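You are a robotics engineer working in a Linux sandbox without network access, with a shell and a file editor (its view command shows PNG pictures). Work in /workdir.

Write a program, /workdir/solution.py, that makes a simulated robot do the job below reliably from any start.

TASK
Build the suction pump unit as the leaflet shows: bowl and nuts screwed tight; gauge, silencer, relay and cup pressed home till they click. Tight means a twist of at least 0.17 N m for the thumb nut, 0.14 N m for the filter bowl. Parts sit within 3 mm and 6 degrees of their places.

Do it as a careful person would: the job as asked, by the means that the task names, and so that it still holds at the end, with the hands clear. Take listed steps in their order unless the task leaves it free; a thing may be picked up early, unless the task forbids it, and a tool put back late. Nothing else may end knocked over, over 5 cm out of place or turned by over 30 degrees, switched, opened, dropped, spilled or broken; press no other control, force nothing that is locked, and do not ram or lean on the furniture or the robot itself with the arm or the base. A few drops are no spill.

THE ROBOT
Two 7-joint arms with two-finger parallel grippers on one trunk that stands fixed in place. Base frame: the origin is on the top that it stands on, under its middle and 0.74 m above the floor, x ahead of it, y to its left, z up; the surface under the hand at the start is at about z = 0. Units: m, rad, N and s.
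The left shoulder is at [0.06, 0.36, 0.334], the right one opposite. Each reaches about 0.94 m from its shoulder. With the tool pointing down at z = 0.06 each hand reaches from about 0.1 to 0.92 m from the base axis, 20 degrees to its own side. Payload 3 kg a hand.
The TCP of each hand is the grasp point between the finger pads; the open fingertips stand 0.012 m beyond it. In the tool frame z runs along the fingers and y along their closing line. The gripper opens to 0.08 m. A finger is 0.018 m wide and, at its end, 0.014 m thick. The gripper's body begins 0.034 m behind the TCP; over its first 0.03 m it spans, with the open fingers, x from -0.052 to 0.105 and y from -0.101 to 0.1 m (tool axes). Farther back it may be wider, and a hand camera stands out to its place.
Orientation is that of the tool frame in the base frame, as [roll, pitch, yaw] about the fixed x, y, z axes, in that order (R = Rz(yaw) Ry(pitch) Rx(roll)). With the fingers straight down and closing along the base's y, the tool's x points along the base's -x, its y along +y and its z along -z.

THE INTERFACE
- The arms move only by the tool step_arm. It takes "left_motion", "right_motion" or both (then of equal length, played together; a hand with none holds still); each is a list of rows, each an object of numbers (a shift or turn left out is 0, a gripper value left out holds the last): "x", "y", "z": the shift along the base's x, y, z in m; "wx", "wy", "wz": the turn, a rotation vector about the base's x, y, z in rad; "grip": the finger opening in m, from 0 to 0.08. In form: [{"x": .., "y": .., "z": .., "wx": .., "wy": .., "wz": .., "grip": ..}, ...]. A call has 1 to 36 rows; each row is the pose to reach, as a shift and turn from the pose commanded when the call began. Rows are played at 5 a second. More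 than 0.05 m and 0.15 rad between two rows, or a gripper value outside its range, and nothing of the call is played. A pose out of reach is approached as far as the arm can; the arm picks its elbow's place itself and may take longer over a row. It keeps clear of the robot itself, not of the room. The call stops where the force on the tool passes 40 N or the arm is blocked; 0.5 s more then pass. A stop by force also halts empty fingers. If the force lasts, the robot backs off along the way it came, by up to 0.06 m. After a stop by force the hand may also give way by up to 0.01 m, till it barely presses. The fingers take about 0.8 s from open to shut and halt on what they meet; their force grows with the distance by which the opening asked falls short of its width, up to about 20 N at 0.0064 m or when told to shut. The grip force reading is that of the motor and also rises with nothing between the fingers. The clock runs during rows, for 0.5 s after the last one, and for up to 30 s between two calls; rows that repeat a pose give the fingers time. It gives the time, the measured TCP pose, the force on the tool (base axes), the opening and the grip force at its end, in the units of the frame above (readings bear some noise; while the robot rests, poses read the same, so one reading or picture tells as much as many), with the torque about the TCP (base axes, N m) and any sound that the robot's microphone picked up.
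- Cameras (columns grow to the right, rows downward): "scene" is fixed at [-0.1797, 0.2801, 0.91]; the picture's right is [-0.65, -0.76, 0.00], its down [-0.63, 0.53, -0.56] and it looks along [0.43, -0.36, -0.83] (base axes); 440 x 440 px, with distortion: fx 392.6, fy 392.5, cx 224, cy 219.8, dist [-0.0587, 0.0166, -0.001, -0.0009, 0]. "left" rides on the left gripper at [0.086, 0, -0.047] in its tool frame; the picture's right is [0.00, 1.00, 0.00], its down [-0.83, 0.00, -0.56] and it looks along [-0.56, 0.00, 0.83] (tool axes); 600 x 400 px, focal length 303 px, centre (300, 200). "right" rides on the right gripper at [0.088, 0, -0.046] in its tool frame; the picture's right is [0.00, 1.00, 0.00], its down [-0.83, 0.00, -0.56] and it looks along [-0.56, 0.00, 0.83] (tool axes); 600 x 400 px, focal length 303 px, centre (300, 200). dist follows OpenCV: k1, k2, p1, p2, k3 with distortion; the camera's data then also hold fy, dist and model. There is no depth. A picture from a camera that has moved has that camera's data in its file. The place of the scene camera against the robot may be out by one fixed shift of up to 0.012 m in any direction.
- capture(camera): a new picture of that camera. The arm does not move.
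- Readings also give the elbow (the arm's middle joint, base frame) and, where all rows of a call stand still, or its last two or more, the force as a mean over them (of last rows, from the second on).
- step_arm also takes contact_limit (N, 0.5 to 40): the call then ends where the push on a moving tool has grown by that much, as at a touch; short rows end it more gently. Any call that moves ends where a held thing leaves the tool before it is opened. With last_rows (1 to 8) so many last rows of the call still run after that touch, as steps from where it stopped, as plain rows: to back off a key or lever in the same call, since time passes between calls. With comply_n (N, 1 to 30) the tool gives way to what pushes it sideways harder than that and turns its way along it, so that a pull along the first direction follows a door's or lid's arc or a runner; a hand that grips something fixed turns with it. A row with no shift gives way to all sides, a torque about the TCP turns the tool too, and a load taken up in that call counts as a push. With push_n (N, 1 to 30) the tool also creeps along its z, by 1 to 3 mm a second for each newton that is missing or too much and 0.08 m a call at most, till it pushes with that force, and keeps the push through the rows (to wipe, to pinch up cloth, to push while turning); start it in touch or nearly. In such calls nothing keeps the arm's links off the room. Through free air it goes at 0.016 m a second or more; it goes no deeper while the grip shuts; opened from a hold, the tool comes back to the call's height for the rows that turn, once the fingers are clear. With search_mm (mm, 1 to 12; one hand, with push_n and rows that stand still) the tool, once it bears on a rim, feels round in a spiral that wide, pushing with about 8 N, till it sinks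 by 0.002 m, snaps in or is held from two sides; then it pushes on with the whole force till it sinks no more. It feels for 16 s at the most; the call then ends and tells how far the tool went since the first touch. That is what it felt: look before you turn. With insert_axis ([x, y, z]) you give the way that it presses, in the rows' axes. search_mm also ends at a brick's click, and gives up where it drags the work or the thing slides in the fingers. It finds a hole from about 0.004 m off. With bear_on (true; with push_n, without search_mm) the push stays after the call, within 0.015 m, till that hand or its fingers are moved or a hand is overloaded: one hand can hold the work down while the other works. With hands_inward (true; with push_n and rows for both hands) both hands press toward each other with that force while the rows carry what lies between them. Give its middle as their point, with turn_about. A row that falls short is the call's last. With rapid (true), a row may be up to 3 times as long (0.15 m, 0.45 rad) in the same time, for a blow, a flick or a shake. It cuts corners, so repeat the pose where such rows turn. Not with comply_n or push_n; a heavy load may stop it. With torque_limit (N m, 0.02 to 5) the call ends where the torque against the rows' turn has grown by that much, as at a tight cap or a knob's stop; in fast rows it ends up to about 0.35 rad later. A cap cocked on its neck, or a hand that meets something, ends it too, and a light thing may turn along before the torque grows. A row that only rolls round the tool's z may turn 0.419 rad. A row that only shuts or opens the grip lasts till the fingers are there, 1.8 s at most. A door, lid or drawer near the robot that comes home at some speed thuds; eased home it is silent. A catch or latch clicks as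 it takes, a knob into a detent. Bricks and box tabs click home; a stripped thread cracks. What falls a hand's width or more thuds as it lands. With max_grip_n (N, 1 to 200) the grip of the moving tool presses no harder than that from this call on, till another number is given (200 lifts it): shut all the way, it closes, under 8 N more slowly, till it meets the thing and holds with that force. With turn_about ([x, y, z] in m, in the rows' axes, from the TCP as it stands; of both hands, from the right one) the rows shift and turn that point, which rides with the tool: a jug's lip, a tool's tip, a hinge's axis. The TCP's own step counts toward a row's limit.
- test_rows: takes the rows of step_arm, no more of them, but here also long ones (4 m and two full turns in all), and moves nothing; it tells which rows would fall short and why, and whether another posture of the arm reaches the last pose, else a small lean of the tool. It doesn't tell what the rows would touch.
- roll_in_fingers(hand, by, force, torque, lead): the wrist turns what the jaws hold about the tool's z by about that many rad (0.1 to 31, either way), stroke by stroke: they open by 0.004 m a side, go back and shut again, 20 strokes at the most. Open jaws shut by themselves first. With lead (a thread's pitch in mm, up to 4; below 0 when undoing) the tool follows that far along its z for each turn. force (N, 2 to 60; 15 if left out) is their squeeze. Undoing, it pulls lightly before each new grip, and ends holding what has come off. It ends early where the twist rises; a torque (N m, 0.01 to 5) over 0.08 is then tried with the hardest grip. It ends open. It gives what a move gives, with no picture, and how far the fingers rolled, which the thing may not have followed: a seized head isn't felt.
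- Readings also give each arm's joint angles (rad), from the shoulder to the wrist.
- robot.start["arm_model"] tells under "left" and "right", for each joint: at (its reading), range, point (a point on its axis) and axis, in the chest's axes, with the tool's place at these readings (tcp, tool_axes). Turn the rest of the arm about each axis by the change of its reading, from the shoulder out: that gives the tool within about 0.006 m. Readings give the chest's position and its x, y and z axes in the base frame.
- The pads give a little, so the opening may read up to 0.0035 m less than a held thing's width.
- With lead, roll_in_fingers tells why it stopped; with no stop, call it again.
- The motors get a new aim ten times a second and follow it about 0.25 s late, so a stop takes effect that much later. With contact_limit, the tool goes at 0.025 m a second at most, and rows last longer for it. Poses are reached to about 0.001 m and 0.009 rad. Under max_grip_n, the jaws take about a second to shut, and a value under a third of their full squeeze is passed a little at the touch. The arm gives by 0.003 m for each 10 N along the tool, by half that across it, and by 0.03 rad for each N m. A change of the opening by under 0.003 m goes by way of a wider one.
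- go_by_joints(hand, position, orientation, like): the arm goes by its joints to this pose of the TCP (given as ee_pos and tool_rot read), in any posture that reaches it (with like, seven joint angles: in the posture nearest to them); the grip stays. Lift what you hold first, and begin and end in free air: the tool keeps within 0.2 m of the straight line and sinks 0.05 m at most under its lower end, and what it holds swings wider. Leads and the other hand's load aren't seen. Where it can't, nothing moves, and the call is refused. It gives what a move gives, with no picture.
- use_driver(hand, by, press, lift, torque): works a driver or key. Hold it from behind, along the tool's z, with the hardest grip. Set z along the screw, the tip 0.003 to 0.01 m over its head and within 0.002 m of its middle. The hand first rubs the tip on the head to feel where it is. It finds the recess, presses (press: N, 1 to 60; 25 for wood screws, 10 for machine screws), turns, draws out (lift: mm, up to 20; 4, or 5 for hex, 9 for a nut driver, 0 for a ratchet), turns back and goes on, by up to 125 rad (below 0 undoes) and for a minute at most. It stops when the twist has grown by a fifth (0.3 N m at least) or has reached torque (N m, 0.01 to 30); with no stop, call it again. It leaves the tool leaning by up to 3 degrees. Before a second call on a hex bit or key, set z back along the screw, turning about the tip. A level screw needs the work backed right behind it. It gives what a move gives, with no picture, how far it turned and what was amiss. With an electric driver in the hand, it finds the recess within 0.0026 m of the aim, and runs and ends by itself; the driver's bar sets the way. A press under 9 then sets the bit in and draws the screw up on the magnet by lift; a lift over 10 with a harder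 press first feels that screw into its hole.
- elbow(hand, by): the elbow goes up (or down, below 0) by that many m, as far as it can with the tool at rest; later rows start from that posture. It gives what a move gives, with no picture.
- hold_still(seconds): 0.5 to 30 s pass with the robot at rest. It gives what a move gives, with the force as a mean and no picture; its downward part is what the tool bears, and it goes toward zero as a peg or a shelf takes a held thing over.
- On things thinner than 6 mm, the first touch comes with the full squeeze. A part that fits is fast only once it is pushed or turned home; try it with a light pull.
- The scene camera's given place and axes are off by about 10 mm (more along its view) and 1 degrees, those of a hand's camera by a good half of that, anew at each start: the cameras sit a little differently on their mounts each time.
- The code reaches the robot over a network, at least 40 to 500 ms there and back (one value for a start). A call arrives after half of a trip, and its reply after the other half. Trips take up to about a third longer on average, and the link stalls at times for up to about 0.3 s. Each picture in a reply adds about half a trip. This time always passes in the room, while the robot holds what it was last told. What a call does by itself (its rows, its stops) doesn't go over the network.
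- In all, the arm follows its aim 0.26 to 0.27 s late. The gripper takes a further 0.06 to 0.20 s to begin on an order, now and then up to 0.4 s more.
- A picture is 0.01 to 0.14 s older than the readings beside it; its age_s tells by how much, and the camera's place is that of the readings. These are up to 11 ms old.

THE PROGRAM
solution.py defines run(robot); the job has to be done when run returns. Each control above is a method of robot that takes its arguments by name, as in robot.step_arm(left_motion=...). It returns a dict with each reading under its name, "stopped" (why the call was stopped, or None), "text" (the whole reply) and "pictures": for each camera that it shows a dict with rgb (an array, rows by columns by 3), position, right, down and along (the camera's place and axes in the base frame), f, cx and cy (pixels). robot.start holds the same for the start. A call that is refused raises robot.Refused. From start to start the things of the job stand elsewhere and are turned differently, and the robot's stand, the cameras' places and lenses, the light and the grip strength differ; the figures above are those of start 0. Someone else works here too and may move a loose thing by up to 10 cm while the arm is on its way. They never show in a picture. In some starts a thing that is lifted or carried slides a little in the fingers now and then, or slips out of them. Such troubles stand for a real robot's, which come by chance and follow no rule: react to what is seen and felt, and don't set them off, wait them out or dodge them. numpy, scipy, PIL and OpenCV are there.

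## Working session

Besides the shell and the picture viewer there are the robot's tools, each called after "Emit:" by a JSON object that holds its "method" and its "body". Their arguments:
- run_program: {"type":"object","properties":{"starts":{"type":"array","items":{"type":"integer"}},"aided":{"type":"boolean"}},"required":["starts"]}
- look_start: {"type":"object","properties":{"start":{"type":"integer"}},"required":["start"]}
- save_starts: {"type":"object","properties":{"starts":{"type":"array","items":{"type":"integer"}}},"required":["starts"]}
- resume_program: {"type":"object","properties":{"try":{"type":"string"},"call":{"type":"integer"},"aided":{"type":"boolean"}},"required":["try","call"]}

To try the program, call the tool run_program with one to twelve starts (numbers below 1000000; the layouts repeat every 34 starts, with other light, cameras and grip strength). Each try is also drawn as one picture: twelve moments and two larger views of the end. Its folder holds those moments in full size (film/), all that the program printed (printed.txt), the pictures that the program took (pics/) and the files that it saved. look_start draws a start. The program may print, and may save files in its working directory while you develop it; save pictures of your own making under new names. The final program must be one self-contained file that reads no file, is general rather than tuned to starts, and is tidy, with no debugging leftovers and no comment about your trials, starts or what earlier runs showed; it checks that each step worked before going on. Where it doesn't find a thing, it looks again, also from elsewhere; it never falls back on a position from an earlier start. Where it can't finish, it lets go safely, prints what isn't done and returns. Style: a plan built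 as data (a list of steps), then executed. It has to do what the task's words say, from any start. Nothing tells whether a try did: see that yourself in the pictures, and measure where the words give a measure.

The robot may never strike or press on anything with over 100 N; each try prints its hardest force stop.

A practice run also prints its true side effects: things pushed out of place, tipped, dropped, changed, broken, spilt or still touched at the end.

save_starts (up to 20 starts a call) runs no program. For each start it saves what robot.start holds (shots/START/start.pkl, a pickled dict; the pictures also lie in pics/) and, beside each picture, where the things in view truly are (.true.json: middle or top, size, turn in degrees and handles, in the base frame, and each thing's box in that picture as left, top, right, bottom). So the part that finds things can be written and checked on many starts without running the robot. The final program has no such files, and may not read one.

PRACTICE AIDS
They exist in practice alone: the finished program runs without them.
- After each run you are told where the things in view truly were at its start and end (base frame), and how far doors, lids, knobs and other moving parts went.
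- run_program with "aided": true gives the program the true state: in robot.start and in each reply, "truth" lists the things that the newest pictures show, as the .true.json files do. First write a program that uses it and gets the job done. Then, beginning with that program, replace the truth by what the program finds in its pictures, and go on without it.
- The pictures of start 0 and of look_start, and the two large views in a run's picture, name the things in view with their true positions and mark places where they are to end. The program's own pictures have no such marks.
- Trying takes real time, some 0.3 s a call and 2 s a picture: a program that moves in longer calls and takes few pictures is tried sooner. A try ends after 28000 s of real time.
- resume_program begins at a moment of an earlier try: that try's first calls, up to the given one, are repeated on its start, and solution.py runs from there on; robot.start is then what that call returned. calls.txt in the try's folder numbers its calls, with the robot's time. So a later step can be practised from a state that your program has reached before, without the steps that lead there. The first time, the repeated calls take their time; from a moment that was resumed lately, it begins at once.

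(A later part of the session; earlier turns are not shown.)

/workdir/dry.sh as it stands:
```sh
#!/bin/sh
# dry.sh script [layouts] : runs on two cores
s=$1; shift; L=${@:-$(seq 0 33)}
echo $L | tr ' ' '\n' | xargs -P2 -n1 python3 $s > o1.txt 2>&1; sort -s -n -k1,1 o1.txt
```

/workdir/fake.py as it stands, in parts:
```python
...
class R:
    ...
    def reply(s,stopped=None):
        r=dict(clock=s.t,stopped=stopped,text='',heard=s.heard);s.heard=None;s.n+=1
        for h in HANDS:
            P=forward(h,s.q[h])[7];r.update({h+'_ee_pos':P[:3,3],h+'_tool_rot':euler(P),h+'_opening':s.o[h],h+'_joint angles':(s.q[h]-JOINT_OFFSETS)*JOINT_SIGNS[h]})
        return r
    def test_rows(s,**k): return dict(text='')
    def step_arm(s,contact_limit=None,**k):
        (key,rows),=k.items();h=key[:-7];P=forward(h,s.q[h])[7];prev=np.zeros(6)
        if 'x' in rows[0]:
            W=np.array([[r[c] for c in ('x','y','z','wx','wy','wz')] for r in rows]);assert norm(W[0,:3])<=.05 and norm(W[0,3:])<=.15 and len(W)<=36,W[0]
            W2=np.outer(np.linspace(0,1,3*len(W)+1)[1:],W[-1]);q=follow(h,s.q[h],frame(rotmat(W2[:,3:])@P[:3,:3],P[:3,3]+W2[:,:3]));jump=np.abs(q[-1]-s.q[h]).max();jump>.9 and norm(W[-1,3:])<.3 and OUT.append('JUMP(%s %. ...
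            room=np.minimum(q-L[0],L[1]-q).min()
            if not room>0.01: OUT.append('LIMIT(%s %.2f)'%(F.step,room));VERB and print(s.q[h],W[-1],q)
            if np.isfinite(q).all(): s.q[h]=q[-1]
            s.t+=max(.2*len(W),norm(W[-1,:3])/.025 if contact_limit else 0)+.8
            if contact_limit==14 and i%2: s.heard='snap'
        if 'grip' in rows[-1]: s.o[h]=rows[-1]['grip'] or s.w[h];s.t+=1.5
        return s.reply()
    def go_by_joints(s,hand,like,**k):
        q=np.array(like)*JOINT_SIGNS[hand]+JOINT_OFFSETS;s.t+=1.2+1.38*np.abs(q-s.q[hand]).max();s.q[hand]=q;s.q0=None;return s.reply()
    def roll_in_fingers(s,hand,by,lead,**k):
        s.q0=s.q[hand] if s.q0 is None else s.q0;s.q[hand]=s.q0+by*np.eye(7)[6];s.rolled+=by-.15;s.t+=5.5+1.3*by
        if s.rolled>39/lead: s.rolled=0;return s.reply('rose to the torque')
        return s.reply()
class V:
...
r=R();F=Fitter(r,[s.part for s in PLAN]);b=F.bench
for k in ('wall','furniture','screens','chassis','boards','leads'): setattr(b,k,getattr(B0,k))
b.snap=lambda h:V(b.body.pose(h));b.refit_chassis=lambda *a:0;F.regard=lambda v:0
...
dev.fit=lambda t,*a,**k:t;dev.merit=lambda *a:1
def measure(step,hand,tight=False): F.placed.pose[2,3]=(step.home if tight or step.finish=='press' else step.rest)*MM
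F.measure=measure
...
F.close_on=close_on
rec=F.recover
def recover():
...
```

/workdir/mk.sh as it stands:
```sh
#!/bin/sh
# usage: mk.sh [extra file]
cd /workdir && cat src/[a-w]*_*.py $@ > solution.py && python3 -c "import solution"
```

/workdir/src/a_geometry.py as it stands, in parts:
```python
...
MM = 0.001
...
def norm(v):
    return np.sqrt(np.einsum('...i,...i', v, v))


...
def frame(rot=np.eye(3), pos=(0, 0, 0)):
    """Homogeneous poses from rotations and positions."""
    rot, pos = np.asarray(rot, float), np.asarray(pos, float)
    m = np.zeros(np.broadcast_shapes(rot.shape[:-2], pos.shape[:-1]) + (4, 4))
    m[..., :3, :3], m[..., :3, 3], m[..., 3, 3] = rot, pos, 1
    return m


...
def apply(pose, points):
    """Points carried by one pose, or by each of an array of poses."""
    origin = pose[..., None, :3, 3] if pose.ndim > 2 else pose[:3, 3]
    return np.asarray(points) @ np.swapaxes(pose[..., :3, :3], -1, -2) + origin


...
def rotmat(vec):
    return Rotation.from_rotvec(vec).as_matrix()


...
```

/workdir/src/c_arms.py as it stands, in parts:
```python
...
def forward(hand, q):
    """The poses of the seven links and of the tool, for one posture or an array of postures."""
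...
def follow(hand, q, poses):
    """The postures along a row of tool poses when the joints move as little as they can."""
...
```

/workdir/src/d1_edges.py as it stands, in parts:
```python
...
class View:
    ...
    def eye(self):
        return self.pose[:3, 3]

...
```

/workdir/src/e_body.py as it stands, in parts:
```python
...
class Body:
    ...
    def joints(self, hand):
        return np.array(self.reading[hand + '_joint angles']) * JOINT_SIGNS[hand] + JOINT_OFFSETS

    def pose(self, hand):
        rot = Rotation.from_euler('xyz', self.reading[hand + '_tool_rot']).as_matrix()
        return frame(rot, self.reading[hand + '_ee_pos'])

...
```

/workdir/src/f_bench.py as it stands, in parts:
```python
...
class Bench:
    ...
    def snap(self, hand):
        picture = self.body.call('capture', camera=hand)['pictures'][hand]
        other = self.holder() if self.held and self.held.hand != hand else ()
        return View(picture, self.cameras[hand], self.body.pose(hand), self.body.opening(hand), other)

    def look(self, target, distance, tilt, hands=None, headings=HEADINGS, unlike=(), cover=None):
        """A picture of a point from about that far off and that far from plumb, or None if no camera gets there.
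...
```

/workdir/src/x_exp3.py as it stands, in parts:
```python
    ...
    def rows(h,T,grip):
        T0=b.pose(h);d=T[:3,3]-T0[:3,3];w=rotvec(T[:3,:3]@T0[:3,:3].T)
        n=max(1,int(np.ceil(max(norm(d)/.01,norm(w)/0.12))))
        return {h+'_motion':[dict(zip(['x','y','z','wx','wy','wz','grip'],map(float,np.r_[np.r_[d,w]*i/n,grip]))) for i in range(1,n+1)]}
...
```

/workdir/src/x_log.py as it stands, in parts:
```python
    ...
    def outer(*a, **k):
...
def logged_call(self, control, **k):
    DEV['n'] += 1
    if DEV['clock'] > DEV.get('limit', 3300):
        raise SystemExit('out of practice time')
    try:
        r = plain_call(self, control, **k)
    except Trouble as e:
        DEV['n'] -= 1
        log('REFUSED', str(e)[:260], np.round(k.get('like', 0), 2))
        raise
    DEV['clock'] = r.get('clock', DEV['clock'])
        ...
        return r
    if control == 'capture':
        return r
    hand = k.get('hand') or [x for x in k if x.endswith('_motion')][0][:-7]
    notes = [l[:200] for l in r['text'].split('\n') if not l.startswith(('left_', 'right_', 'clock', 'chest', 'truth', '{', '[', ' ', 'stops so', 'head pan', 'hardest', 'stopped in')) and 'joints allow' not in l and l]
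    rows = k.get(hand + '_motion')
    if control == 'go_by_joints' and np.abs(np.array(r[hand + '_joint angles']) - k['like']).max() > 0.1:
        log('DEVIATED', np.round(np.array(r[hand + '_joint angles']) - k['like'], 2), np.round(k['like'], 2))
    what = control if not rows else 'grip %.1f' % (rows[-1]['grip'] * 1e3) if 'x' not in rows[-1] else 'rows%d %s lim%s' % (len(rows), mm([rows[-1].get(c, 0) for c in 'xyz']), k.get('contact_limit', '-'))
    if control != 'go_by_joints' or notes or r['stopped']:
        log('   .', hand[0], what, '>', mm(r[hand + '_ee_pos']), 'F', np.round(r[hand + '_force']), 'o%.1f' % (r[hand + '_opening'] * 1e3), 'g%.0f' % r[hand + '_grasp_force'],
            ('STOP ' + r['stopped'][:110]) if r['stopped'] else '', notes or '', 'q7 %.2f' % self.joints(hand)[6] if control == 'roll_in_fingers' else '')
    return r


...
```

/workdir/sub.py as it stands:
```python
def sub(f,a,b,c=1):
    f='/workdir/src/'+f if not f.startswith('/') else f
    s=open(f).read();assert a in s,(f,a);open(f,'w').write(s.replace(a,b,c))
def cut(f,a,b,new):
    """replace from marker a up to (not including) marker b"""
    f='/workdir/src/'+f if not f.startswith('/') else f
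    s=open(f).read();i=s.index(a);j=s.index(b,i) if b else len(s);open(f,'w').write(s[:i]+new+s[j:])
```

```bash
cd /workdir && cat src/d1_edges.py src/d2_colour.py
```

```text
# ---------------------------------------------------------------- pictures

MOUNT = frame(np.array([[0, 1, 0], [-0.8266, 0, -0.563], [-0.563, 0, 0.8266]]).T, (0.087, 0, -0.0465))


def sample(image, uv):
    """Bilinear samples of an image at points of any array shape."""
    flat = (uv.reshape(-1, 2) - 0.5).astype(np.float32)
    padded = np.vstack([flat, np.zeros((-len(flat) % 512 or 512, 2), np.float32)]).reshape(-1, 512, 2)
    values = cv2.remap(image, padded, None, cv2.INTER_LINEAR, borderMode=cv2.BORDER_REPLICATE)
    return values.reshape((-1,) + image.shape[2:])[:len(flat)].reshape(uv.shape[:-1] + image.shape[2:])


@dataclass(eq=False)
class Camera:
    """What has been learnt about a hand camera: its pose in the tool frame and its colour cast.

    Its anchor is a match of the hand's own pads, which ties that pose down at close range.
    """
    hand: str
    mount: np.ndarray
    greys: list = field(default_factory=list)
    anchor: object = None


def given_pose(picture):
    axes = np.array([picture['right'], picture['down'], picture['along']], float).T
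    return frame(Rotation.from_matrix(axes).as_matrix(), picture['position'])


class View:
    """One picture of a hand camera, with the tool's pose and opening at that time, and the other hand if it is near."""

    def __init__(self, picture, camera, tool, opening, other=()):
        self.picture, self.camera, self.tool, self.opening = picture, camera, tool, opening
        self.rgb = np.asarray(picture['rgb'], np.uint8)
        self.focal, self.centre = picture['f'], np.array([picture['cx'], picture['cy']])
        self.size = np.array(self.rgb.shape[1::-1])
        self.fine = cv2.GaussianBlur(self.rgb.astype(np.uint16) * 256, (0, 0), 0.6)
        self.hands = [Thing('fingers', hand_shape(round(opening, 4), True), tool), *other]
        camera.greys.append(grey_of(self.rgb))

    @property
    def pose(self):
        return self.tool @ self.camera.mount

    @property
    def eye(self):
        return self.pose[:3, 3]

    def project(self, points):
        local = (points - self.eye) @ self.pose[:3, :3]
        return local[..., :2] / np.maximum(local[..., 2:], 1e-4) * self.focal + self.centre

    def rays(self, uv):
        flat = (np.asarray(uv, float) - self.centre) / self.focal
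        return unit(np.concatenate([flat, np.ones(flat.shape[:-1] + (1,))], -1)) @ self.pose[:3, :3].T

    def on_level(self, uv, z):
        rays = self.rays(uv)
        return self.eye + rays * ((z - self.eye[2]) / np.minimum(rays[..., 2:], -1e-3))

    def shows(self, points, occluders=(), border=3):
        """Whether each point is in the picture and hidden neither by the hands nor by the occluders."""
        uv = self.project(points)
        seen = ((uv > border) & (uv < self.size - border)).all(-1)
        for thing in (*self.hands, *occluders):
            index = np.flatnonzero(seen)
            if len(index):
                seen[index] = ~thing.hides(self.eye, points[index])
        return seen


@cache
def hand_shape(opening, fingers_only=False):
    boxes = hand_boxes(opening, fingers_only) / MM + [-1.5, 1.5]
    return Shape(*[slab(*box.ravel()) for box in boxes], spacing=1)


# ---------------------------------------------------------------- fitting shapes to edges

FREE, FLAT, FIXED = np.ones(6), np.array([1, 1, 0, 0, 0, 1]), np.zeros(6)


def outline(view, thing, occluders=(), pitch=3.0):
    """Points on the edges of a thing that the view shows, and the edges' directions, in the thing's frame."""
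    shape = thing.shape
    index = shape.edges_from(apply(inv(thing.pose), view.eye))
    tail, head = shape.tail[index], shape.head[index]
    length = np.minimum(norm(view.project(apply(thing.pose, head)) - view.project(apply(thing.pose, tail))), 500)
    which, t = spread(length, int(length.sum() / pitch) + 1)
    points = tail[which] + t * (head - tail)[which]
    seen = view.shows(apply(thing.pose, points), (thing, *occluders))
    return points[seen], unit(head - tail)[which][seen], index[which][seen]


def across(view, points, directions):
    """Pixel places of edge points, and the edges' normals there."""
    uv = view.project(points)
    tangent = unit(view.project(points + MM * directions) - uv)
    return uv, tangent[..., ::-1] * [-1, 1]


def contrast(a, b):
    """How clearly two colours differ, from 0 to 1."""
    step = norm(a - b) / (6 + np.minimum(norm(a), norm(b)) * 0.025)
    return step ** 2 / (1 + step ** 2)


def find_edges(view, uv, normal, reach):
    """For each point the offset along its normal to the likeliest edge, and that edge's weight."""
    count = int(2 * reach) + 3
    offsets = np.arange(-count, count + 1) * 0.5
    line = sample(view.fine, uv[:, None] + offsets[:, None] * normal[:, None]) / np.float32(256)
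    rise, offsets = norm(line[:, 2:] - line[:, :-2]), offsets[2:-2]
    before, peak, after = rise[:, :-2], rise[:, 1:-1], rise[:, 2:]
    weight = contrast(line[:, 4:], line[:, :-4]) * ((peak >= before) & (peak > after))
    best = (weight * (1 + 0.15 * np.log1p(peak)) * np.exp(-(offsets / reach) ** 2)).argmax(1)
    pick = np.arange(len(uv)), best
    nudge = (before[pick] - after[pick]) / np.minimum(before[pick] - 2 * peak[pick] + after[pick], -1e-6) / 4
    return offsets[best] + np.clip(nudge, -0.25, 0.25), weight[pick]


class Match:
    """Points on a thing's edges, each paired with the edge line that a picture shows near it."""

    def __init__(self, view, thing, reach, occluders=(), pitch=3.0):
        self.view, self.reach = view, reach
        self.points, directions, self.edges = outline(view, thing, occluders, pitch)
        uv, self.normal = across(view, apply(thing.pose, self.points), directions @ thing.pose[:3, :3].T)
        self.miss, self.weight = find_edges(view, uv, self.normal, reach)
        self.line = (uv * self.normal).sum(1) + self.miss

    def equations(self, pose):
        """The points at a pose, their pixel shifts per metre of motion, their misses and robust weights."""
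        view, points = self.view, apply(pose, self.points)
        local = (points - view.eye) @ view.pose[:3, :3]
        lean = (self.normal * local[:, :2]).sum(1) / local[:, 2]
        slope = (np.c_[self.normal, -lean] * view.focal / local[:, 2:]) @ view.pose[:3, :3].T
        miss = self.line - (view.project(points) * self.normal).sum(1)
        return points, slope, miss, self.weight / (1 + (miss / (0.4 * self.reach)) ** 2)


def nudged(pose, twist, pivot):
    """A pose shifted by twist[:3] and turned by twist[3:] about a pivot."""
    return frame(rotmat(twist[3:]), pivot + twist[:3]) @ shift(-pivot) @ pose


def solve(thing, matches, freedom=FREE, cameras=(), prior=None):
    """One Gauss-Newton step for a thing's pose, and for the mounts of the cameras named.

    A prior is a pose that the thing is believed to have, the spread of its six coordinates, and their axes.
    """
    size = 6 + 6 * len(cameras)
    stiffness, pull = np.diag([4e4] * 3 + [20.0] * 3 + [1e3] * (size - 6)), np.zeros(size)
    terms = [(match, thing.pose, freedom, 1) for match in matches]
    for match, pose, free, trust in terms + [(c.anchor, c.anchor.view.tool, FIXED, 40) for c in cameras]:
        points, slope, miss, weight = match.equations(pose)
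        rows, view, weight = np.zeros((len(miss), size)), match.view, trust * weight
        rows[:, :6] = np.c_[slope, np.cross(points - thing.centre, slope)] * free
        if view.camera in cameras:
            at, axes = 6 + 6 * cameras.index(view.camera), view.pose[:3, :3]
            rows[:, at:at + 6] = -np.c_[slope @ axes, np.cross(points - view.eye, slope) @ axes]
        stiffness += rows.T @ (rows * weight[:, None])
        pull += rows.T @ (weight * miss)
    if prior is not None:
        belief, axes = thing.at(prior[0]), np.kron(np.eye(2), prior[2])
        firmness = axes @ np.diag(9 * freedom / np.square(prior[1])) @ axes.T
        stiffness[:6, :6] += firmness
        pull[:6] += firmness @ np.r_[belief.centre - thing.centre, rotvec(belief.pose[:3, :3] @ thing.pose[:3, :3].T)]
    step = np.linalg.solve(stiffness, pull).reshape(-1, 6)
    for camera, twist in zip(cameras, step[1:]):
        camera.mount = camera.mount @ frame(rotmat(twist[3:]), twist[:3])
    return thing.at(nudged(thing.pose, step[0], thing.centre))


def fit(thing, views, reaches=(4, 3, 2, 1.5), freedom=FREE, occluders=(), cameras=(), prior=None):
    """A thing moved so that its edges lie on those in the pictures."""
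    for reach in reaches:
        matches = [Match(view, thing, reach, occluders) for view in views]
        for _ in range(2):
            thing = solve(thing, matches, freedom, cameras, prior)
    return thing


# ---------------------------------------------------------------- colours and templates

# Redness and blueness against green, their spread along and across that tint, and the range of log brightness.
PAINTS = {
    'red': (0.52, -0.03, 0.10, 0.03, -1.2, 2), 'orange': (0.37, -0.25, 0.10, 0.035, -0.9, 2),
    'bronze': (0.34, -0.25, 0.07, 0.025, -0.8, 0.4), 'brass': (0.19, -0.43, 0.075, 0.045, -1.1, 2),
    'amber': (0.33, -0.36, 0.08, 0.05, -0.8, 2),
    'wood': (0.16, -0.20, 0.04, 0.02, -0.8, 2), 'blue': (-0.28, 0.42, 0.08, 0.04, -1, 2),
    'glass': (-0.13, 0.13, 0.05, 0.015, -0.45, 2), 'sky': (-0.12, 0.08, 0.035, 0.012, -0.6, 2),
    'slate': (-0.07, 0.10, 0.03, 0.018, -1.5, -0.2), 'dark': (0.0, 0.02, 0.07, 0.05, -9, -0.7),
    'white': (0.0, -0.015, 0.04, 0.025, 0.18, 2), 'cream': (0.012, -0.042, 0.02, 0.015, -0.55, 2),
    'dial': (0.02, -0.03, 0.09, 0.04, -0.45, 2), 'grey': (0.0, -0.005, 0.05, 0.04, -0.6, 2), 'steel': (-0.01, 0.03, 0.07, 0.06, -0.65, 2),
    'hole': (0.0, 0.01, 9, 9, -9, -0.4), 'any': (0.0, 0.01, 9, 9, -9, 9)}
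LAYERS = {paint: k for k, paint in enumerate(PAINTS)}
PLAIN = ('cream', 'dial', 'grey', 'steel', 'hole', 'any')
BEARINGS, PAD = 8, 64


def grey_of(rgb):
    """The commonest near-neutral colour of a picture, which is that of the table and the walls."""
    pixels = rgb[:300:4, ::4].reshape(-1, 3).astype(float)
    pixels = np.vstack([pixels[(pixels.min(1) > 50) & (pixels.max(1) < 250)], np.ones(3)])
    tints, grey = pixels / pixels.mean(1, keepdims=True), np.ones(3)
    for width in (0.12, 0.06, 0.04, 0.04):
        weight = np.exp(-(norm(tints - grey) / width) ** 2)
        grey = weight @ tints / weight.sum()
    return grey


def colour_features(rgb, grey):
    """Redness and blueness against green, and log brightness against the table nearby, for each pixel."""
    balanced = cv2.GaussianBlur(rgb.astype(np.float32), (0, 0), 0.7) / grey.astype(np.float32)
    red, green, blue = cv2.split(cv2.resize(balanced, None, fx=1 / 8, fy=1 / 8, interpolation=cv2.INTER_AREA) + 1)
    ground = (blue < 1.03 * green) & (blue > 0.55 * green) & (red < 1.4 * green) & (red > 0.5 * np.percentile(red, 70))
    weight = ground.astype(np.float32) + np.float32(1e-4)
    for _ in range(2):
        total, count = (cv2.GaussianBlur(a, (0, 0), 3.5) + 0.05 * cv2.GaussianBlur(a, (0, 0), 12)
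                        for a in (weight * red, weight))
        level = total / count
        weight = ground / (1 + (np.log(red / level) / 0.12) ** 2) + np.float32(1e-4)
    red, green, blue = cv2.split(balanced)
    level, bright = cv2.resize(level, red.shape[::-1]), np.maximum(np.maximum(red, green), blue)
    scale = bright + 0.15 * level
    return (red - green) / scale, (blue - green) / scale, np.log((bright + 0.05 * level) / (1.05 * level))


@lru_cache(7)
def layers(view):
    """For each pixel of a padded picture, how well it matches each paint, and an edge of each bearing."""
    red, blue, light = colour_features(view.rgb, np.median(view.camera.greys, 0))
    maps = []
    for r, b, along, athwart, low, high in PAINTS.values():
        c, s = unit([r, b]).astype(np.float32)
        miss = ((((red - r) * c + (blue - b) * s) / along) ** 2 + (((blue - b) * c - (red - r) * s) / athwart) ** 2
                + (np.maximum(np.maximum(low - light, light - high), 0) / 0.07) ** 2)
        maps.append(1 / (1 + (miss / 4) ** 2))
    logs = cv2.GaussianBlur(np.log(view.rgb + np.float32(25)), (0, 0), 1.0)
    dx, dy = (cv2.Sobel(logs, -1, *order) / 8 for order in ((1, 0), (0, 1)))
    xx, xy, yy = (np.einsum('...i,...i', *pair) for pair in ((dx, dx), (dx, dy), (dy, dy)))
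    energy, coherence = xx + yy, np.hypot(xx - yy, 2 * xy) + 1e-9
    ridge = energy / (energy + 0.025 ** 2) * np.sqrt(energy / (cv2.dilate(energy, np.ones((5, 5))) + 1e-9))
    for bearing in np.arange(BEARINGS, dtype=np.float32) * np.pi / BEARINGS:
        agreement = ((xx - yy) * np.cos(2 * bearing) + 2 * xy * np.sin(2 * bearing)) / coherence
        maps.append(ridge * np.maximum(agreement, 0) ** 2)
    stack = np.full((len(maps), *(view.size[::-1] + 2 * PAD)), 50, np.uint8)
    fingers = np.zeros(view.size[::-1], np.uint8)
    for solid in view.hands[0].shape.solids:
        corners = view.project(apply(view.tool, np.vstack([solid.lower, solid.upper])))
        cv2.fillConvexPoly(fingers, cv2.convexHull(corners.astype(np.int32)), 1)
    for layer, values in zip(stack, maps):
        layer[PAD:-PAD, PAD:-PAD] = np.where(fingers, 50, 255 * values)
    return stack


@cache
def template(shape, direction):
    """Where a shape seen from a direction has its paints, its edges, and the background just outside it."""
    count = 48 if shape.radius < 0.08 else 120
    eye = shape.middle + unit(direction) * max(0.22, 2.5 * shape.radius)
    facing = (shape.normals * unit(eye - shape.skin)).sum(1)
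    seen = np.flatnonzero(facing > 0.05)
    seen = seen[~shape.hides(eye, shape.skin[seen])]
    area = {paint: facing[seen][shape.paints[seen] == paint].sum() for paint in set(shape.paints[seen])}
    weights = facing[seen] * [(0.01 if paint == 'any' else area[paint] ** -0.5) for paint in shape.paints[seen]]
    faces = seen[np.argsort(shape.paints[seen], kind='stable')]
    faces = faces[spread(weights[np.argsort(shape.paints[seen], kind='stable')], count)[0]]

    index = shape.edges_from(eye)
    tail, run = shape.tail[index], shape.head[index] - shape.tail[index]
    which, t = spread(norm(np.cross(run, unit(eye - tail))), 6 * count)
    points, run, owners = tail[which] + t * run[which], unit(run[which]), shape.owner[index][which]
    seen = ~shape.hides(eye, points)
    points, run, owners = points[seen], run[seen], owners[seen]
    edges = spread(np.ones(len(points)), count)[0]

    aside = unit(np.cross(run, eye - points)) * max(0.003, 0.06 * shape.radius)
    halo, paints = np.vstack([points + aside, points - aside]), np.tile([shape.solids[k].paint for k in owners], 2)
    outside = ~shape.hides(eye, 2 * halo - eye)
    vivid = outside & ~np.isin(paints, PLAIN)
    ring = spread(vivid + 1e-6 * outside + 1e-12, count // 2)[0]
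    ring_layers = [LAYERS[paint if vivid.any() else 'white'] for paint in paints[ring]]
    return (np.vstack([shape.skin[faces], points[edges], halo[ring]]), run[edges],
            np.array([LAYERS[paint] for paint in shape.paints[faces]] + [0] * count + ring_layers))


def scan(view, shape, poses, shifts=((0, 0),), thinning=1):
    """How well a picture shows a shape at each pose, moved by each shift in pixels: paint, edges and clear halo."""
    back = np.einsum('nji,nj->ni', poses[:, :3, :3], view.eye - poses[:, :3, 3]) - shape.middle
    directions, which = np.unique(np.rint(unit(back) * (7 if shape.radius < 0.08 else 2)), axis=0, return_inverse=True)
    points, run, layer = (np.array(part)[which.ravel(), ::thinning]
                          for part in zip(*[template(shape, tuple(d)) for d in directions]))
    count, rot = run.shape[1], np.swapaxes(poses[:, :3, :3], 1, 2)
    points = points @ rot + poses[:, None, :3, 3]
    normal = across(view, points[:, count:2 * count], run @ rot)[1]
    bearing = np.rint(np.arctan2(normal[..., 1], normal[..., 0]) / np.pi * BEARINGS).astype(int) % BEARINGS
    layer[:, count:2 * count] = len(PAINTS) + bearing
    stack, shifts = layers(view), np.asarray(shifts)
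    reach = np.abs(shifts).max()
    uv = np.clip(np.floor(view.project(points)) + PAD, reach, view.size + 2 * PAD - 1 - reach).astype(int)
    flat = (layer * stack.shape[1] + uv[..., 1]) * stack.shape[2] + uv[..., 0]
    values = stack.take(flat.T[:, :, None].astype(np.int32) + (shifts @ [1, stack.shape[2]]).astype(np.int32))
    paint, edges, halo = (part.sum(0, np.uint16) / (255 * len(part)) for part in np.split(values, [count, 2 * count]))
    return paint, edges, 1 - halo


def likeness(view, shape, poses, shifts=((0, 0),)):
    paint, edges, clear = scan(view, shape, poses, shifts)
    return paint * edges * clear
```

```bash
cd /workdir && cat src/d3_find.py src/d4_room.py; cat dev.py sub.py
```

```text
# ---------------------------------------------------------------- finding the parts

BOARD_TOP = 0.008


@cache
def stances(kind):
    """The poses in which a part may rest on a level face, with its middle above the origin."""
    rots = []
    for tilt in kind.tilts:
        level = tilt in (0, 180)
        span = 360 / (kind.sides or 360) if level else 180 if tilt == 90 and kind.flips else 360
        rots += [turn(2, np.radians(bearing)) @ turn(1, np.radians(tilt)) for bearing in np.arange(0, span, 15)]
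    rots = np.array(rots)
    origins = -rots @ kind.shape.middle
    origins[:, 2] = -(kind.shape.corners @ rots[:, 2].T).min(0)
    return frame(rots, origins)


def facing(view, poses, kind):
    """The poses of a round part, spun about its axis to show the camera the same side always."""
    if kind.sides:
        return poses
    eye = np.einsum('nji,nj->ni', poses[:, :3, :3], view.eye - poses[:, :3, 3])
    return poses @ spin(np.arctan2(eye[:, 1], eye[:, 0]))


def search(kind, views, poses, offsets, count=1):
    """The poses, each moved by its best offset, that all the views show best, and their likeness."""
    middle = apply(poses, [kind.shape.middle]).mean((0, 1))
    total = np.ones((len(poses), len(offsets)))
    for view in views:
        shifts = np.rint(view.project(middle + offsets) - view.project(middle)).astype(int).clip(-PAD, PAD)
        shifts, index = np.unique(shifts, axis=0, return_inverse=True)
        total *= likeness(view, kind.shape, facing(view, poses, kind), shifts)[:, index.ravel()] + 0.01
    best = np.argsort(-total.max(1))[:count]
    return shift(offsets[total[best].argmax(1)]) @ poses[best], total[best].max(1) ** (1 / len(views))


def merit(thing, views):
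    """How well the views bear out a thing at its pose, from 0 to 1."""
    scores = []
    for view in views:
        paint, _, clear = (part[0, 0] for part in scan(view, thing.shape, thing.pose[None]))
        match = Match(view, thing, 1.5, pitch=2.0)
        scores.append(paint * clear * (match.weight * np.exp(-match.miss ** 2)).sum() / (len(match.miss) + 3))
    return float(np.exp(np.log(np.array(scores) + 0.01).mean()))


def patches(view, paint, least, greatest):
    """The middles of the patches of a paint whose radius, on the table, lies between two sizes in millimetres."""
    layer = layers(view)[LAYERS[paint], PAD:-PAD, PAD:-PAD]
    mask = cv2.morphologyEx((layer > 130).astype(np.uint8), cv2.MORPH_CLOSE, np.ones((3, 3)))
    depth = cv2.distanceTransform(mask, cv2.DIST_L2, 3)
    v, u = np.nonzero((depth == cv2.dilate(depth, np.ones((7, 7)))) & (depth > 1.5))
    uv = np.c_[u, v] + 0.5
    spots = view.on_level(uv, 0.02)
    pixel = ((spots - view.eye) @ view.pose[:3, 2]) / view.focal
    radius, kept = depth[v, u] * pixel, []
    for k in np.argsort(-radius):
        if radius[k] > least * MM and pixel[k] < 0.0018 and all(
                norm(spots[k] - spots[j]) > max(0.01, 1.3 * radius[j]) for j in kept):
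            kept.append(k)
    return uv[[k for k in kept if radius[k] < greatest * MM]]


def sightings(view, name, allowed):
    """Parts of one kind that a picture may show, each with its merit. allowed() tells which places to try."""
    kind, found = KINDS[name], []
    for paint, sizes in kind.marks.items():
        uvs = patches(view, paint, *sizes)
        poses = np.vstack([shift(0, 0, perch * MM) @ stances(kind) for perch in kind.perches])
        anchors = apply(poses, [kind.shape.centre_of(paint)])[:, 0]
        slack = 0.04 if kind.shape.radius > 0.05 else 0.012
        offsets = lattice(ticks(slack, 0.003), ticks(slack, 0.003), [0])
        for uv in uvs[allowed(view.on_level(uvs, 0.02))]:
            spots = view.on_level(np.tile(uv, (len(anchors), 1)), anchors[:, 2:])
            best, scores = search(kind, [view], shift(spots - anchors) @ poses, offsets, 2)
            for pose in best[scores > 0.12]:
                resting = pose, [1, 1, 0.003, 0.2, 0.2, 1], np.eye(3)
                thing = fit(Thing(name, kind.shape, pose), [view], (3, 2, 1.5), prior=resting)
                found.append((merit(thing, [view]), thing))
    return found


def flipped(thing):
    """A part whose ends are alike, counted from its other end."""
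    return thing.at(thing.pose @ about(thing.shape.middle, turn(0, np.pi)))


def levelled(thing):
    """A part set flat on its foot on the table or a board, or None if it is far from that."""
    rot = swing(thing.axis, UP) @ thing.pose[:3, :3]
    pose = frame(rot, thing.centre - rot @ thing.shape.middle)
    level = min((0, BOARD_TOP), key=lambda z: abs(z - pose[2, 3]))
    if angle_between(thing.axis, UP) > 0.3 or abs(level - pose[2, 3]) > 0.004:
        return None
    pose[2, 3] = level
    return thing.at(pose)


def polish(thing, views, freedom=FREE, occluders=()):
    """A part fitted to the pictures, after a search for its spin and then again from near its place."""
    kind = KINDS[thing.name]
    thing = fit(thing, views, (4, 3, 2), freedom, occluders)
    spins = np.arange(0, 2 * np.pi / kind.sides, 0.06) if kind.sides else [0.0]
    offsets = lattice(*[ticks(0.002, 0.001)] * 3) * freedom[:3]
    pose = search(kind, views, thing.pose @ spin(spins), np.unique(offsets, axis=0))[0][0]
    return fit(thing.at(pose), views, (2, 1.5, 1.5), freedom, occluders)


def study(name, views, centre, occluders=(), reach=0.012):
    """The pose of a part near a point that some close pictures bear out best, and its merit."""
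    kind = KINDS[name]
    poses = stances(kind).copy()
    poses[:, :3, 3] += centre - apply(poses, [kind.shape.middle])[:, 0]
    rough = search(kind, views, poses, lattice(*[ticks(reach, 0.004)] * 3), 24)[0]
    results = []
    for pose in search(kind, views, rough, lattice(*[ticks(0.003, 0.0015)] * 3), 6)[0]:
        thing = polish(Thing(name, kind.shape, pose), views, FREE, occluders)
        thing = flipped(thing) if kind.flips and thing.axis[2] < 0 else thing
        sunk = max(0, -thing.bottom - 0.001)
        results.append((merit(thing, views) * (1 + 0.05 * thing.axis[2] ** 9) * np.exp(-sunk / 0.01), thing))
    for thing in [flat for _, thing in sorted(results, key=first, reverse=True) if (flat := levelled(thing))][:2]:
        thing = polish(thing, views, FLAT, occluders)
        results.append((1.2 * merit(thing, views), thing))
    return max(results, key=first)


# ---------------------------------------------------------------- finding the large things

def locate(thing, views, low, high, step=0.04, allowed=None):
    """Where on the table a large thing stands, between two corners of (x, y, yaw), searched from coarse to fine."""
    steps = np.array([step, step, step / thing.shape.radius])
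    cells = lattice(*[np.arange(a, b + s / 2, s) for a, b, s in zip(low, high, steps)])
    if allowed:
        cells = cells[allowed(np.c_[cells[:, :2], np.zeros(len(cells))])]
    while True:
        poses = frame(turn(2, cells[:, 2]), np.c_[cells[:, :2], np.zeros(len(cells))])
        evidence = np.zeros(len(cells))
        for view in views:
            uv = view.project(apply(poses, [thing.shape.middle])[:, 0])
            near = np.flatnonzero((np.abs(uv - view.centre) < view.centre + 80).all(1))
            for part in np.array_split(near, len(near) // 1000 + 1) if len(near) else ():
                paint, edges, clear = scan(view, thing.shape, poses[part], thinning=3 if steps[0] > 0.008 else 1)
                evidence[part] += (paint + clear / 2 + min(1.5, 0.008 / steps[0]) * (edges - 0.2) - 0.6)[:, 0]
        if steps[0] < 0.003:
            return thing.at(poses[evidence.argmax()])
        best, steps = cells[np.argsort(-evidence)[:int(8 + 1500 * steps[0])]], steps / 2
        cells = np.unique((best[:, None] + lattice(*[(-1, 0, 1)] * 3) * steps).reshape(-1, 3).round(6), axis=0)


def agreement(thing, views, occluders=(), skip=0):
    """The share of a thing's edges in view that the pictures show where they should be, but for its first solids."""
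    matches = [Match(view, thing, 2, occluders, pitch=5) for view in views]
    hits = np.hstack([(m.weight * np.exp(-m.miss ** 2 / 2))[thing.shape.owner[m.edges] >= skip] for m in matches])
    return hits.sum() / (len(hits) + 20)


def either_way(board, views, occluders):
    """A board fitted to the pictures as it lies and turned by half a turn, whichever shows its fixtures better."""
    options = [fit(board.at(board.pose @ spin(angle)), views, (6, 4, 3, 2), FLAT, occluders) for angle in (0, np.pi)]
    return max(options, key=lambda option: agreement(option, views, occluders, skip=1))


def relocate(thing, views, reach, swivel):
    """A large thing sought near its pose, so far to either side and so far turned."""
    place = np.r_[thing.pose[:2, 3], np.arctan2(thing.pose[1, 0], thing.pose[0, 0])]
    margin = np.array([reach, reach, swivel])
    return locate(thing, views, place - margin, place + margin, reach / 3)


def anchor(views):
    """Ties a camera to its hand by the pads, which stay sharp in a blend of its pictures while all else blurs."""
    last, half = views[-1], views[-1].opening / 2 / MM
    blend = np.mean([view.rgb for view in views], 0)
    view = View({**last.picture, 'rgb': blend}, last.camera, last.tool, last.opening)
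    view.hands, light = [], np.log(cv2.GaussianBlur(blend.mean(2), (0, 0), 1.5) + 20)
    pads = Thing('pads', Shape(*[block(17.5, 9.15, -5.6, 9.23, 'dark', (0, s * (half + 4.575))) for s in (1, -1)]), view.tool)
    points, directions, _ = outline(view, pads, pitch=4)
    normal = across(view, apply(pads.pose, points), directions @ pads.pose[:3, :3].T)[1]
    offsets = lattice(ticks(0.018, 0.001), ticks(0.018, 0.001), ticks(0.018, 0.003)) @ view.pose[:3, :3].T
    rim, inside = (view.project(apply(pads.pose, p) + offsets[:, None]) for p in (points, pads.shape.skin[::4]))
    steps = np.abs(sample(light, rim + 2 * normal) - sample(light, rim - 2 * normal)).clip(0, 0.5)
    pose = shift(offsets[(steps.mean(1) - 0.3 * sample(light, inside).mean(1)).argmax()]) @ pads.pose
    pads = fit(pads.at(pose), [view], (4, 3, 2, 2), prior=(pose, [1, 1, 1, 0.03, 0.03, 0.03], np.eye(3)))
    view.camera.anchor = Match(view, pads, 1.5)
    view.camera.mount = inv(view.tool) @ shift(view.tool[:3, 3] - pads.pose[:3, 3]) @ view.pose


def calibrate(guesses, views, overviews):
    """The chassis's pose, found together with the mounts of the cameras from pictures all round it."""
    def alone(guess, view):
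        thing = fit(relocate(guess, [view], 0.036, 0.12), [view], (8, 6, 5, 4, 3, 2, 2))
        return agreement(thing, [view]), thing

    cameras = list({view.camera: None for view in views})
    for camera in cameras:
        anchor([view for view in overviews + views if view.camera is camera])
    chassis = max(guesses, key=lambda guess: sum(alone(guess, view)[0] for view in views[:2]))
    matches = [Match(view, thing, 2) for view in views for score, thing in [alone(chassis, view)] if score > 0.4]
    for reach in (50, 50, 20, 10, 5, 2):
        for match in matches + [camera.anchor for camera in cameras]:
            match.reach = reach
        chassis = solve(chassis, matches, FLAT, cameras)
    chassis = fit(chassis, views, (5, 4, 4, 3, 3, 2), FLAT, cameras=cameras)
    return fit(chassis, views + overviews, (4, 3, 3, 2, 2, 1.5, 1.5), FLAT, cameras=cameras)


def wall_foot(views):
    """The y of the line where the side wall meets the table, or None if the pictures show no such line."""
    xs, ys = np.arange(0.0, 0.5, 0.006), np.arange(-1.3, -0.46, 0.001)
    points = lattice(xs, ys, [0])
    strength, count = np.zeros(len(ys)), np.full(len(ys), 1e-6)
    for view in views:
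        light = np.log(sample(view.fine, view.project(points)).sum(1) + 5000.0).reshape(len(xs), -1)
        fall = cv2.GaussianBlur(-np.gradient(light, axis=1), (0, 0), 1.5)
        seen = view.shows(points, (FEET,)).reshape(len(xs), -1)
        rows = seen.sum(0) > 0.6 * len(xs)
        strength[rows] += np.nanpercentile(np.where(seen, -fall, np.nan)[:, rows], 25, axis=0)
        count[rows] += 1
    strength /= count
    return ys[strength.argmax()] if strength.max() > 0.005 else None


import os
os.environ["OMP_NUM_THREADS"]=os.environ["OPENBLAS_NUM_THREADS"]="1"
import numpy as np,cv2,glob,json,os,pickle,sys,time,re
np.set_printoptions(precision=3,suppress=True,linewidth=200)
for f in sorted(glob.glob('/workdir/src/[a-w]*_*.py')): exec(compile(open(f).read(),f,'exec'))
from viz import load,grid
import truth as TR
def draw(view,things,S=2,occ=True,crop=None,gain=1.3,col=(0,255,0),flip=True):
    im=cv2.resize(cv2.convertScaleAbs(view.rgb[...,::-1],alpha=gain),None,fx=S,fy=S,interpolation=cv2.INTER_CUBIC)
    for t in things:
        p=outline(view,t,[o for o in things if o is not t] if occ else (),pitch=4/S)[0]
        for u,v in np.floor(view.project(apply(t.pose,p))*S).astype(int): im[v,u]=col
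    if crop is not None:
        u,v=np.clip((view.project(crop[0])*S).astype(int),0,view.size*S);r=int(crop[1])
        im=cv2.copyMakeBorder(im,r,r,r,r,0)[v:v+2*r,u:u+2*r]
    return im[::-1,::-1].copy() if flip else im
def dimfit(build,par,items,reaches,free,prior=2.0,verbose=True):
    """items: list of [Thing, views, dof mask, occluders]"""
    keys=list(free)
    for reach in reaches:
        sh=Shape(*build(par),spacing=1);dsh=[]
        for k in keys:
            e=.01;s=Shape(*build({**par,k:par[k]+e}),spacing=1)
            if len(s.tail)!=len(sh.tail): e=-.01;s=Shape(*build({**par,k:par[k]+e}),spacing=1)
            dsh.append(((s.tail-sh.tail)/e,(s.head-sh.head)/e))
        N=len(keys)+6*len(items);H=np.zeros((N,N));g=np.zeros(N);E=[]
        for i,(t,vs,mask,occ) in enumerate(items):
            t.shape=sh
            for v in vs:
                m=Match(v,t,reach,occ,2);e=m.edges
                if len(e)<10: continue
                X,sl,miss,w=m.equations(t.pose)
                J=np.zeros((len(X),N));f=(norm(m.points-sh.tail[e])/norm(sh.head-sh.tail)[e])[:,None]
                for j,(a,b) in enumerate(dsh): J[:,j]=(((a[e]*(1-f)+b[e]*f)@t.pose[:3,:3].T)*sl).sum(1)
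                o=len(keys)+6*i;J[:,o:o+6]=np.c_[sl,np.cross(X-t.centre,sl)]*mask
                H+=J.T@(J*w[:,None]);g+=J.T@(w*miss);E.append(np.sqrt((w*miss**2).sum()/(w.sum()+1e-9)))
        x=np.linalg.solve(H+np.diag(np.r_[np.full(len(keys),1/prior**2),np.tile([1e4]*3+[5]*3,len(items))]),g)
        for j,k in enumerate(keys): par[k]+=x[j]
        for i,(t,*_) in enumerate(items): t.pose=nudged(t.pose,x[len(keys)+6*i:][:6],t.centre)
    if verbose: print('rms',np.round(np.mean(E),2),{k:round(float(par[k]),2) for k in keys})
    return par
def tpose(t): return frame(turn(2,np.radians(t['yaw'])),np.array(t['centre'])-[0,0,t['size'][2]/2])
def folder(d): return f'/workdir/keep/{d}' if os.path.exists(f'/workdir/keep/{d}') else f'/workdir/runs/{d}'
def states(d): return load(folder(d)+'/states.pkl')
def stateat(S,n,tag=''): return [s for s in S if s['n']<=n and s['tag'].startswith(tag)][-1]
START0=TR.start(0)
def restore(s):
    class R: start=dict(s['reading'],arm_model=START0['arm_model'],pictures=START0['pictures'])
    b=Bench(Body(R),[x.part for x in PLAN]);b.wall=s['wall']
    F=dict(s['furniture'])
    if 'stand' in F:
        st,pn=Thing('stand',LEAFLET_STAND,F['stand']),Thing('panel',PANEL,F['panel'])
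        b.furniture=[st,pn,fence(slab(s['back']/MM,1200,-1400,900,0,1500))];b.screens+=[st,pn];b.cables=[Thing('cables',CABLES,pn.pose)]
    if s['chassis'] is not None: b.chassis=Thing('chassis',CHASSIS,s['chassis'])
    b.boards=[Thing('board',LARGE_BOARD if big else SMALL_BOARD,p) for big,p in s['boards']]
    b.fitted=[Thing(n,KINDS[n].shape,p.copy()) for n,p in s['fitted']]
    b.leads={Thing(n,KINDS[n].shape,p):sc for n,p,sc in s['leads']}
    if s['held']: h,n,p,w=s['held'][:4];b.held=Hold(h,n,Grasp(KINDS[n].shape,p,w),DOWN)
    for h,(c,g) in s['cameras'].items(): b.cameras[h].mount,b.cameras[h].greys=c,list(g)
    b.shunned=s['shunned'];return b
def callviews(d,b,want=None):
    """views by call number"""
    F=sorted([f for f in glob.glob(folder(d)+'/pics/*.png') if not os.path.basename(f).startswith('000')],key=lambda f:int(os.path.basename(f).split('_')[0]))
    V={}
    for s,f in zip(load(folder(d)+'/shots.pkl'),F):
        if want is None or s['n'] in want:
            p=json.load(open(f[:-4]+'.json'));p['rgb']=cv2.imread(f)[...,::-1].copy()
            v=V[s['n']]=View(p,b.cameras[s['hand']],s['tool'],s['opening'],b.holder() if b.held and b.held.hand!=s['hand'] else ());v.number=s['n'];v.truth=s['truth']
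    return V
def true(truth,name,near):
    T=[t for t in truth if t['name']=={'chassis':'pump chassis'}.get(name,name) and 'centre' in t];return min(T,key=lambda t:norm(t['centre']-near)) if T else None
def exam(i):
    """layout i (0..33): folder"""
    return os.path.basename(glob.glob(f'/workdir/keep/0[12][890]_start{i+34}')[0])
def bench_of(i):
    b=restore(load('/workdir/data/layouts.pkl')[i]);b.shunned={h:[] for h in HANDS};return b
def desc(m):
    g=m.grasp;s='%d/%.0f'%(round(np.degrees(g.slant)),g.pose[2,3]*1e3)
    if isinstance(m,Meeting): return f'pass>{s}({m.cost:.1f})'
    return f"{m.hand[0].upper()}{s} t{np.degrees(angle_between(m.tools[0][:3,2],-UP)):.0f}({m.cost:.1f})"
def cases24(tag,count=None):
    for d,s,raw in load('/workdir/data/c24.pkl'):
        if s['tag'].startswith(tag) and (count is None or len(raw)==count):
            b=restore(s);vs=[]
            for p,h,tool,o,truth in raw:
                vs.append(View(p,b.cameras[h],tool,o,b.holder() if b.held and b.held.hand!=h else ()));vs[-1].truth=truth
            yield d,s,b,vs
def fitter_of(b):
    f=Fitter.__new__(Fitter);f.bench,f.body=b,b.body;f.exits={};return f
def sub(f,a,b,c=1):
    f='/workdir/src/'+f if not f.startswith('/') else f
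    s=open(f).read();assert a in s,(f,a);open(f,'w').write(s.replace(a,b,c))
def cut(f,a,b,new):
    """replace from marker a up to (not including) marker b"""
    f='/workdir/src/'+f if not f.startswith('/') else f
    s=open(f).read();i=s.index(a);j=s.index(b,i) if b else len(s);open(f,'w').write(s[:i]+new+s[j:])
```

```bash
cd /workdir && cat > /tmp/e1.py <<'EOF'
from sub import *
cut('/workdir/fake.py',"    def step_arm(s,","    def go_by_joints",'''    def step_arm(s,contact_limit=None,torque_limit=None,push_n=None,search_mm=None,insert_axis=None,comply_n=None,**k):
        (key,rows),=k.items();h=key[:-7];P=forward(h,s.q[h])[7];prev=np.zeros(6)
        if torque_limit:
            W=np.array([[r.get(c,0) for c in ('wx','wy','wz')] for r in rows]);assert norm(np.diff(W,axis=0)).max()<=.419 and len(W)<=36
            s.t+=.2*len(W)+3;s.rolled+=norm(W).max()
            if s.rolled>39: s.rolled=0;s.q[h]=s.q[h]+.2*np.eye(7)[6];return s.reply('torque')
            return s.reply()
        if 'wx' in rows[0]:
            W=np.array([[r[c] for c in ('x','y','z','wx','wy','wz')] for r in rows]);assert norm(W[0,:3])<=.05 and norm(W[0,3:])<=.15 and len(W)<=36,W[0]
            W2=np.outer(np.linspace(0,1,3*len(W)+1)[1:],W[-1]);q=follow(h,s.q[h],frame(rotmat(W2[:,3:])@P[:3,:3],P[:3,3]+W2[:,:3]));jump=np.abs(q[-1]-s.q[h]).max();jump>.9 and norm(W[-1,3:])<.3 and OUT.append('JUMP(%s %.1f)'%(F.step,jump));L=B0.body.limits[h]
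            room=np.minimum(q-L[0],L[1]-q).min()
            if not room>0.01: OUT.append('LIMIT(%s %.2f)'%(F.step,room));VERB and print(s.q[h],W[-1],q)
            if np.isfinite(q).all(): s.q[h]=q[-1]
            s.t+=max(.2*len(W),norm(W[-1,:3])/.025 if contact_limit else 0)+.8
            if contact_limit==18 and i%2: s.heard='snap'
        if 'grip' in rows[-1]: s.o[h]=rows[-1]['grip'] or s.w[h];s.t+=1.5
        return s.reply()
''')
cut('/workdir/fake.py',"    def roll_in_fingers","class V",'''    def roll_in_fingers(s,hand,by,lead,**k):
        s.q[hand]=s.q[hand]+by*np.eye(7)[6];s.t+=5.5+1.3*by;s.rolled=0
        return s.reply('rose to the torque')
''')
sub('/workdir/fake.py',"'chassis','boards','leads'","'chassis','boards','leads','cables'")
sub('/workdir/fake.py',"def measure(step,hand,tight=False): F.placed.pose[2,3]=(step.home if tight or step.finish=='press' else step.rest)*MM",
"""def measure(step,hand):
    if not b.look(apply(b.chassis.pose,F.placed.centre),0.17,0.85,unlike=[b.snap(hand)]): OUT.append(f'NOSIDE{F.step}')
    F.placed.pose[2,3]=(step.home if step.finish!='screw' or F.placed.pose[2,3]<step.rest*MM-1e-4 or getattr(F.placed,'m',0) else step.rest)*MM;F.placed.m=1""")
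sub('/workdir/fake.py',"rec=F.recover","""bv=b.both_views
def both_views(t):
    v=bv(t)
    if len(v)<2: OUT.append(f'ONEVIEW{F.step}')
    return v
b.both_views=both_views
rec=F.recover""")
sub('x_log.py',"""what = control if not rows else 'grip %.1f' % (rows[-1]['grip'] * 1e3) if 'x' not in rows[-1] else""",
"""what = control if not rows else 'wind%d' % len(rows) if 'torque_limit' in k else 'grope' if 'search_mm' in k else 'grip %.1f' % (rows[-1]['grip'] * 1e3) if 'x' not in rows[-1] else""")
sub('x_log.py',"""'q7 %.2f' % self.joints(hand)[6] if control == 'roll_in_fingers' else '')
    return r""","""'q7 %.2f' % self.joints(hand)[6] if control == 'roll_in_fingers' or 'torque_limit' in k else '')
    return r""")
EOF
python3 /tmp/e1.py && ./mk.sh src/x_log.py && time ./dry.sh fake.py 0 1 2 3
```

```text
0 cpu64 sim1900 calls655 routes167/4(7s) room0 !!0:the left arm found no way room0 room9
1 cpu54 sim1700 calls586 routes143/0(3s) room5 room9
2 cpu28 sim1638 calls560 routes143/0(2s)
3 cpu47 sim1612 calls573 routes116/0(4s) LIMIT(7 -0.32)
real	1m52.275s
user	3m5.843s
sys	0m1.038s
```

```bash
cd /workdir && sed -i "s/DEV.get('limit', 3300)/DEV.get('limit', 2700)/" src/x_log.py && ./mk.sh src/x_log.py && free -m && du -sh keep runs && df -h /workdir | tail -1
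```

```text
               total        used        free      shared  buff/cache   available
Mem:            3987         405        3354          13         487        3582
Swap:              0           0           0
1.6G	keep
2.1G	runs
/dev/vda        252G  7.4G   74G  10% /
```

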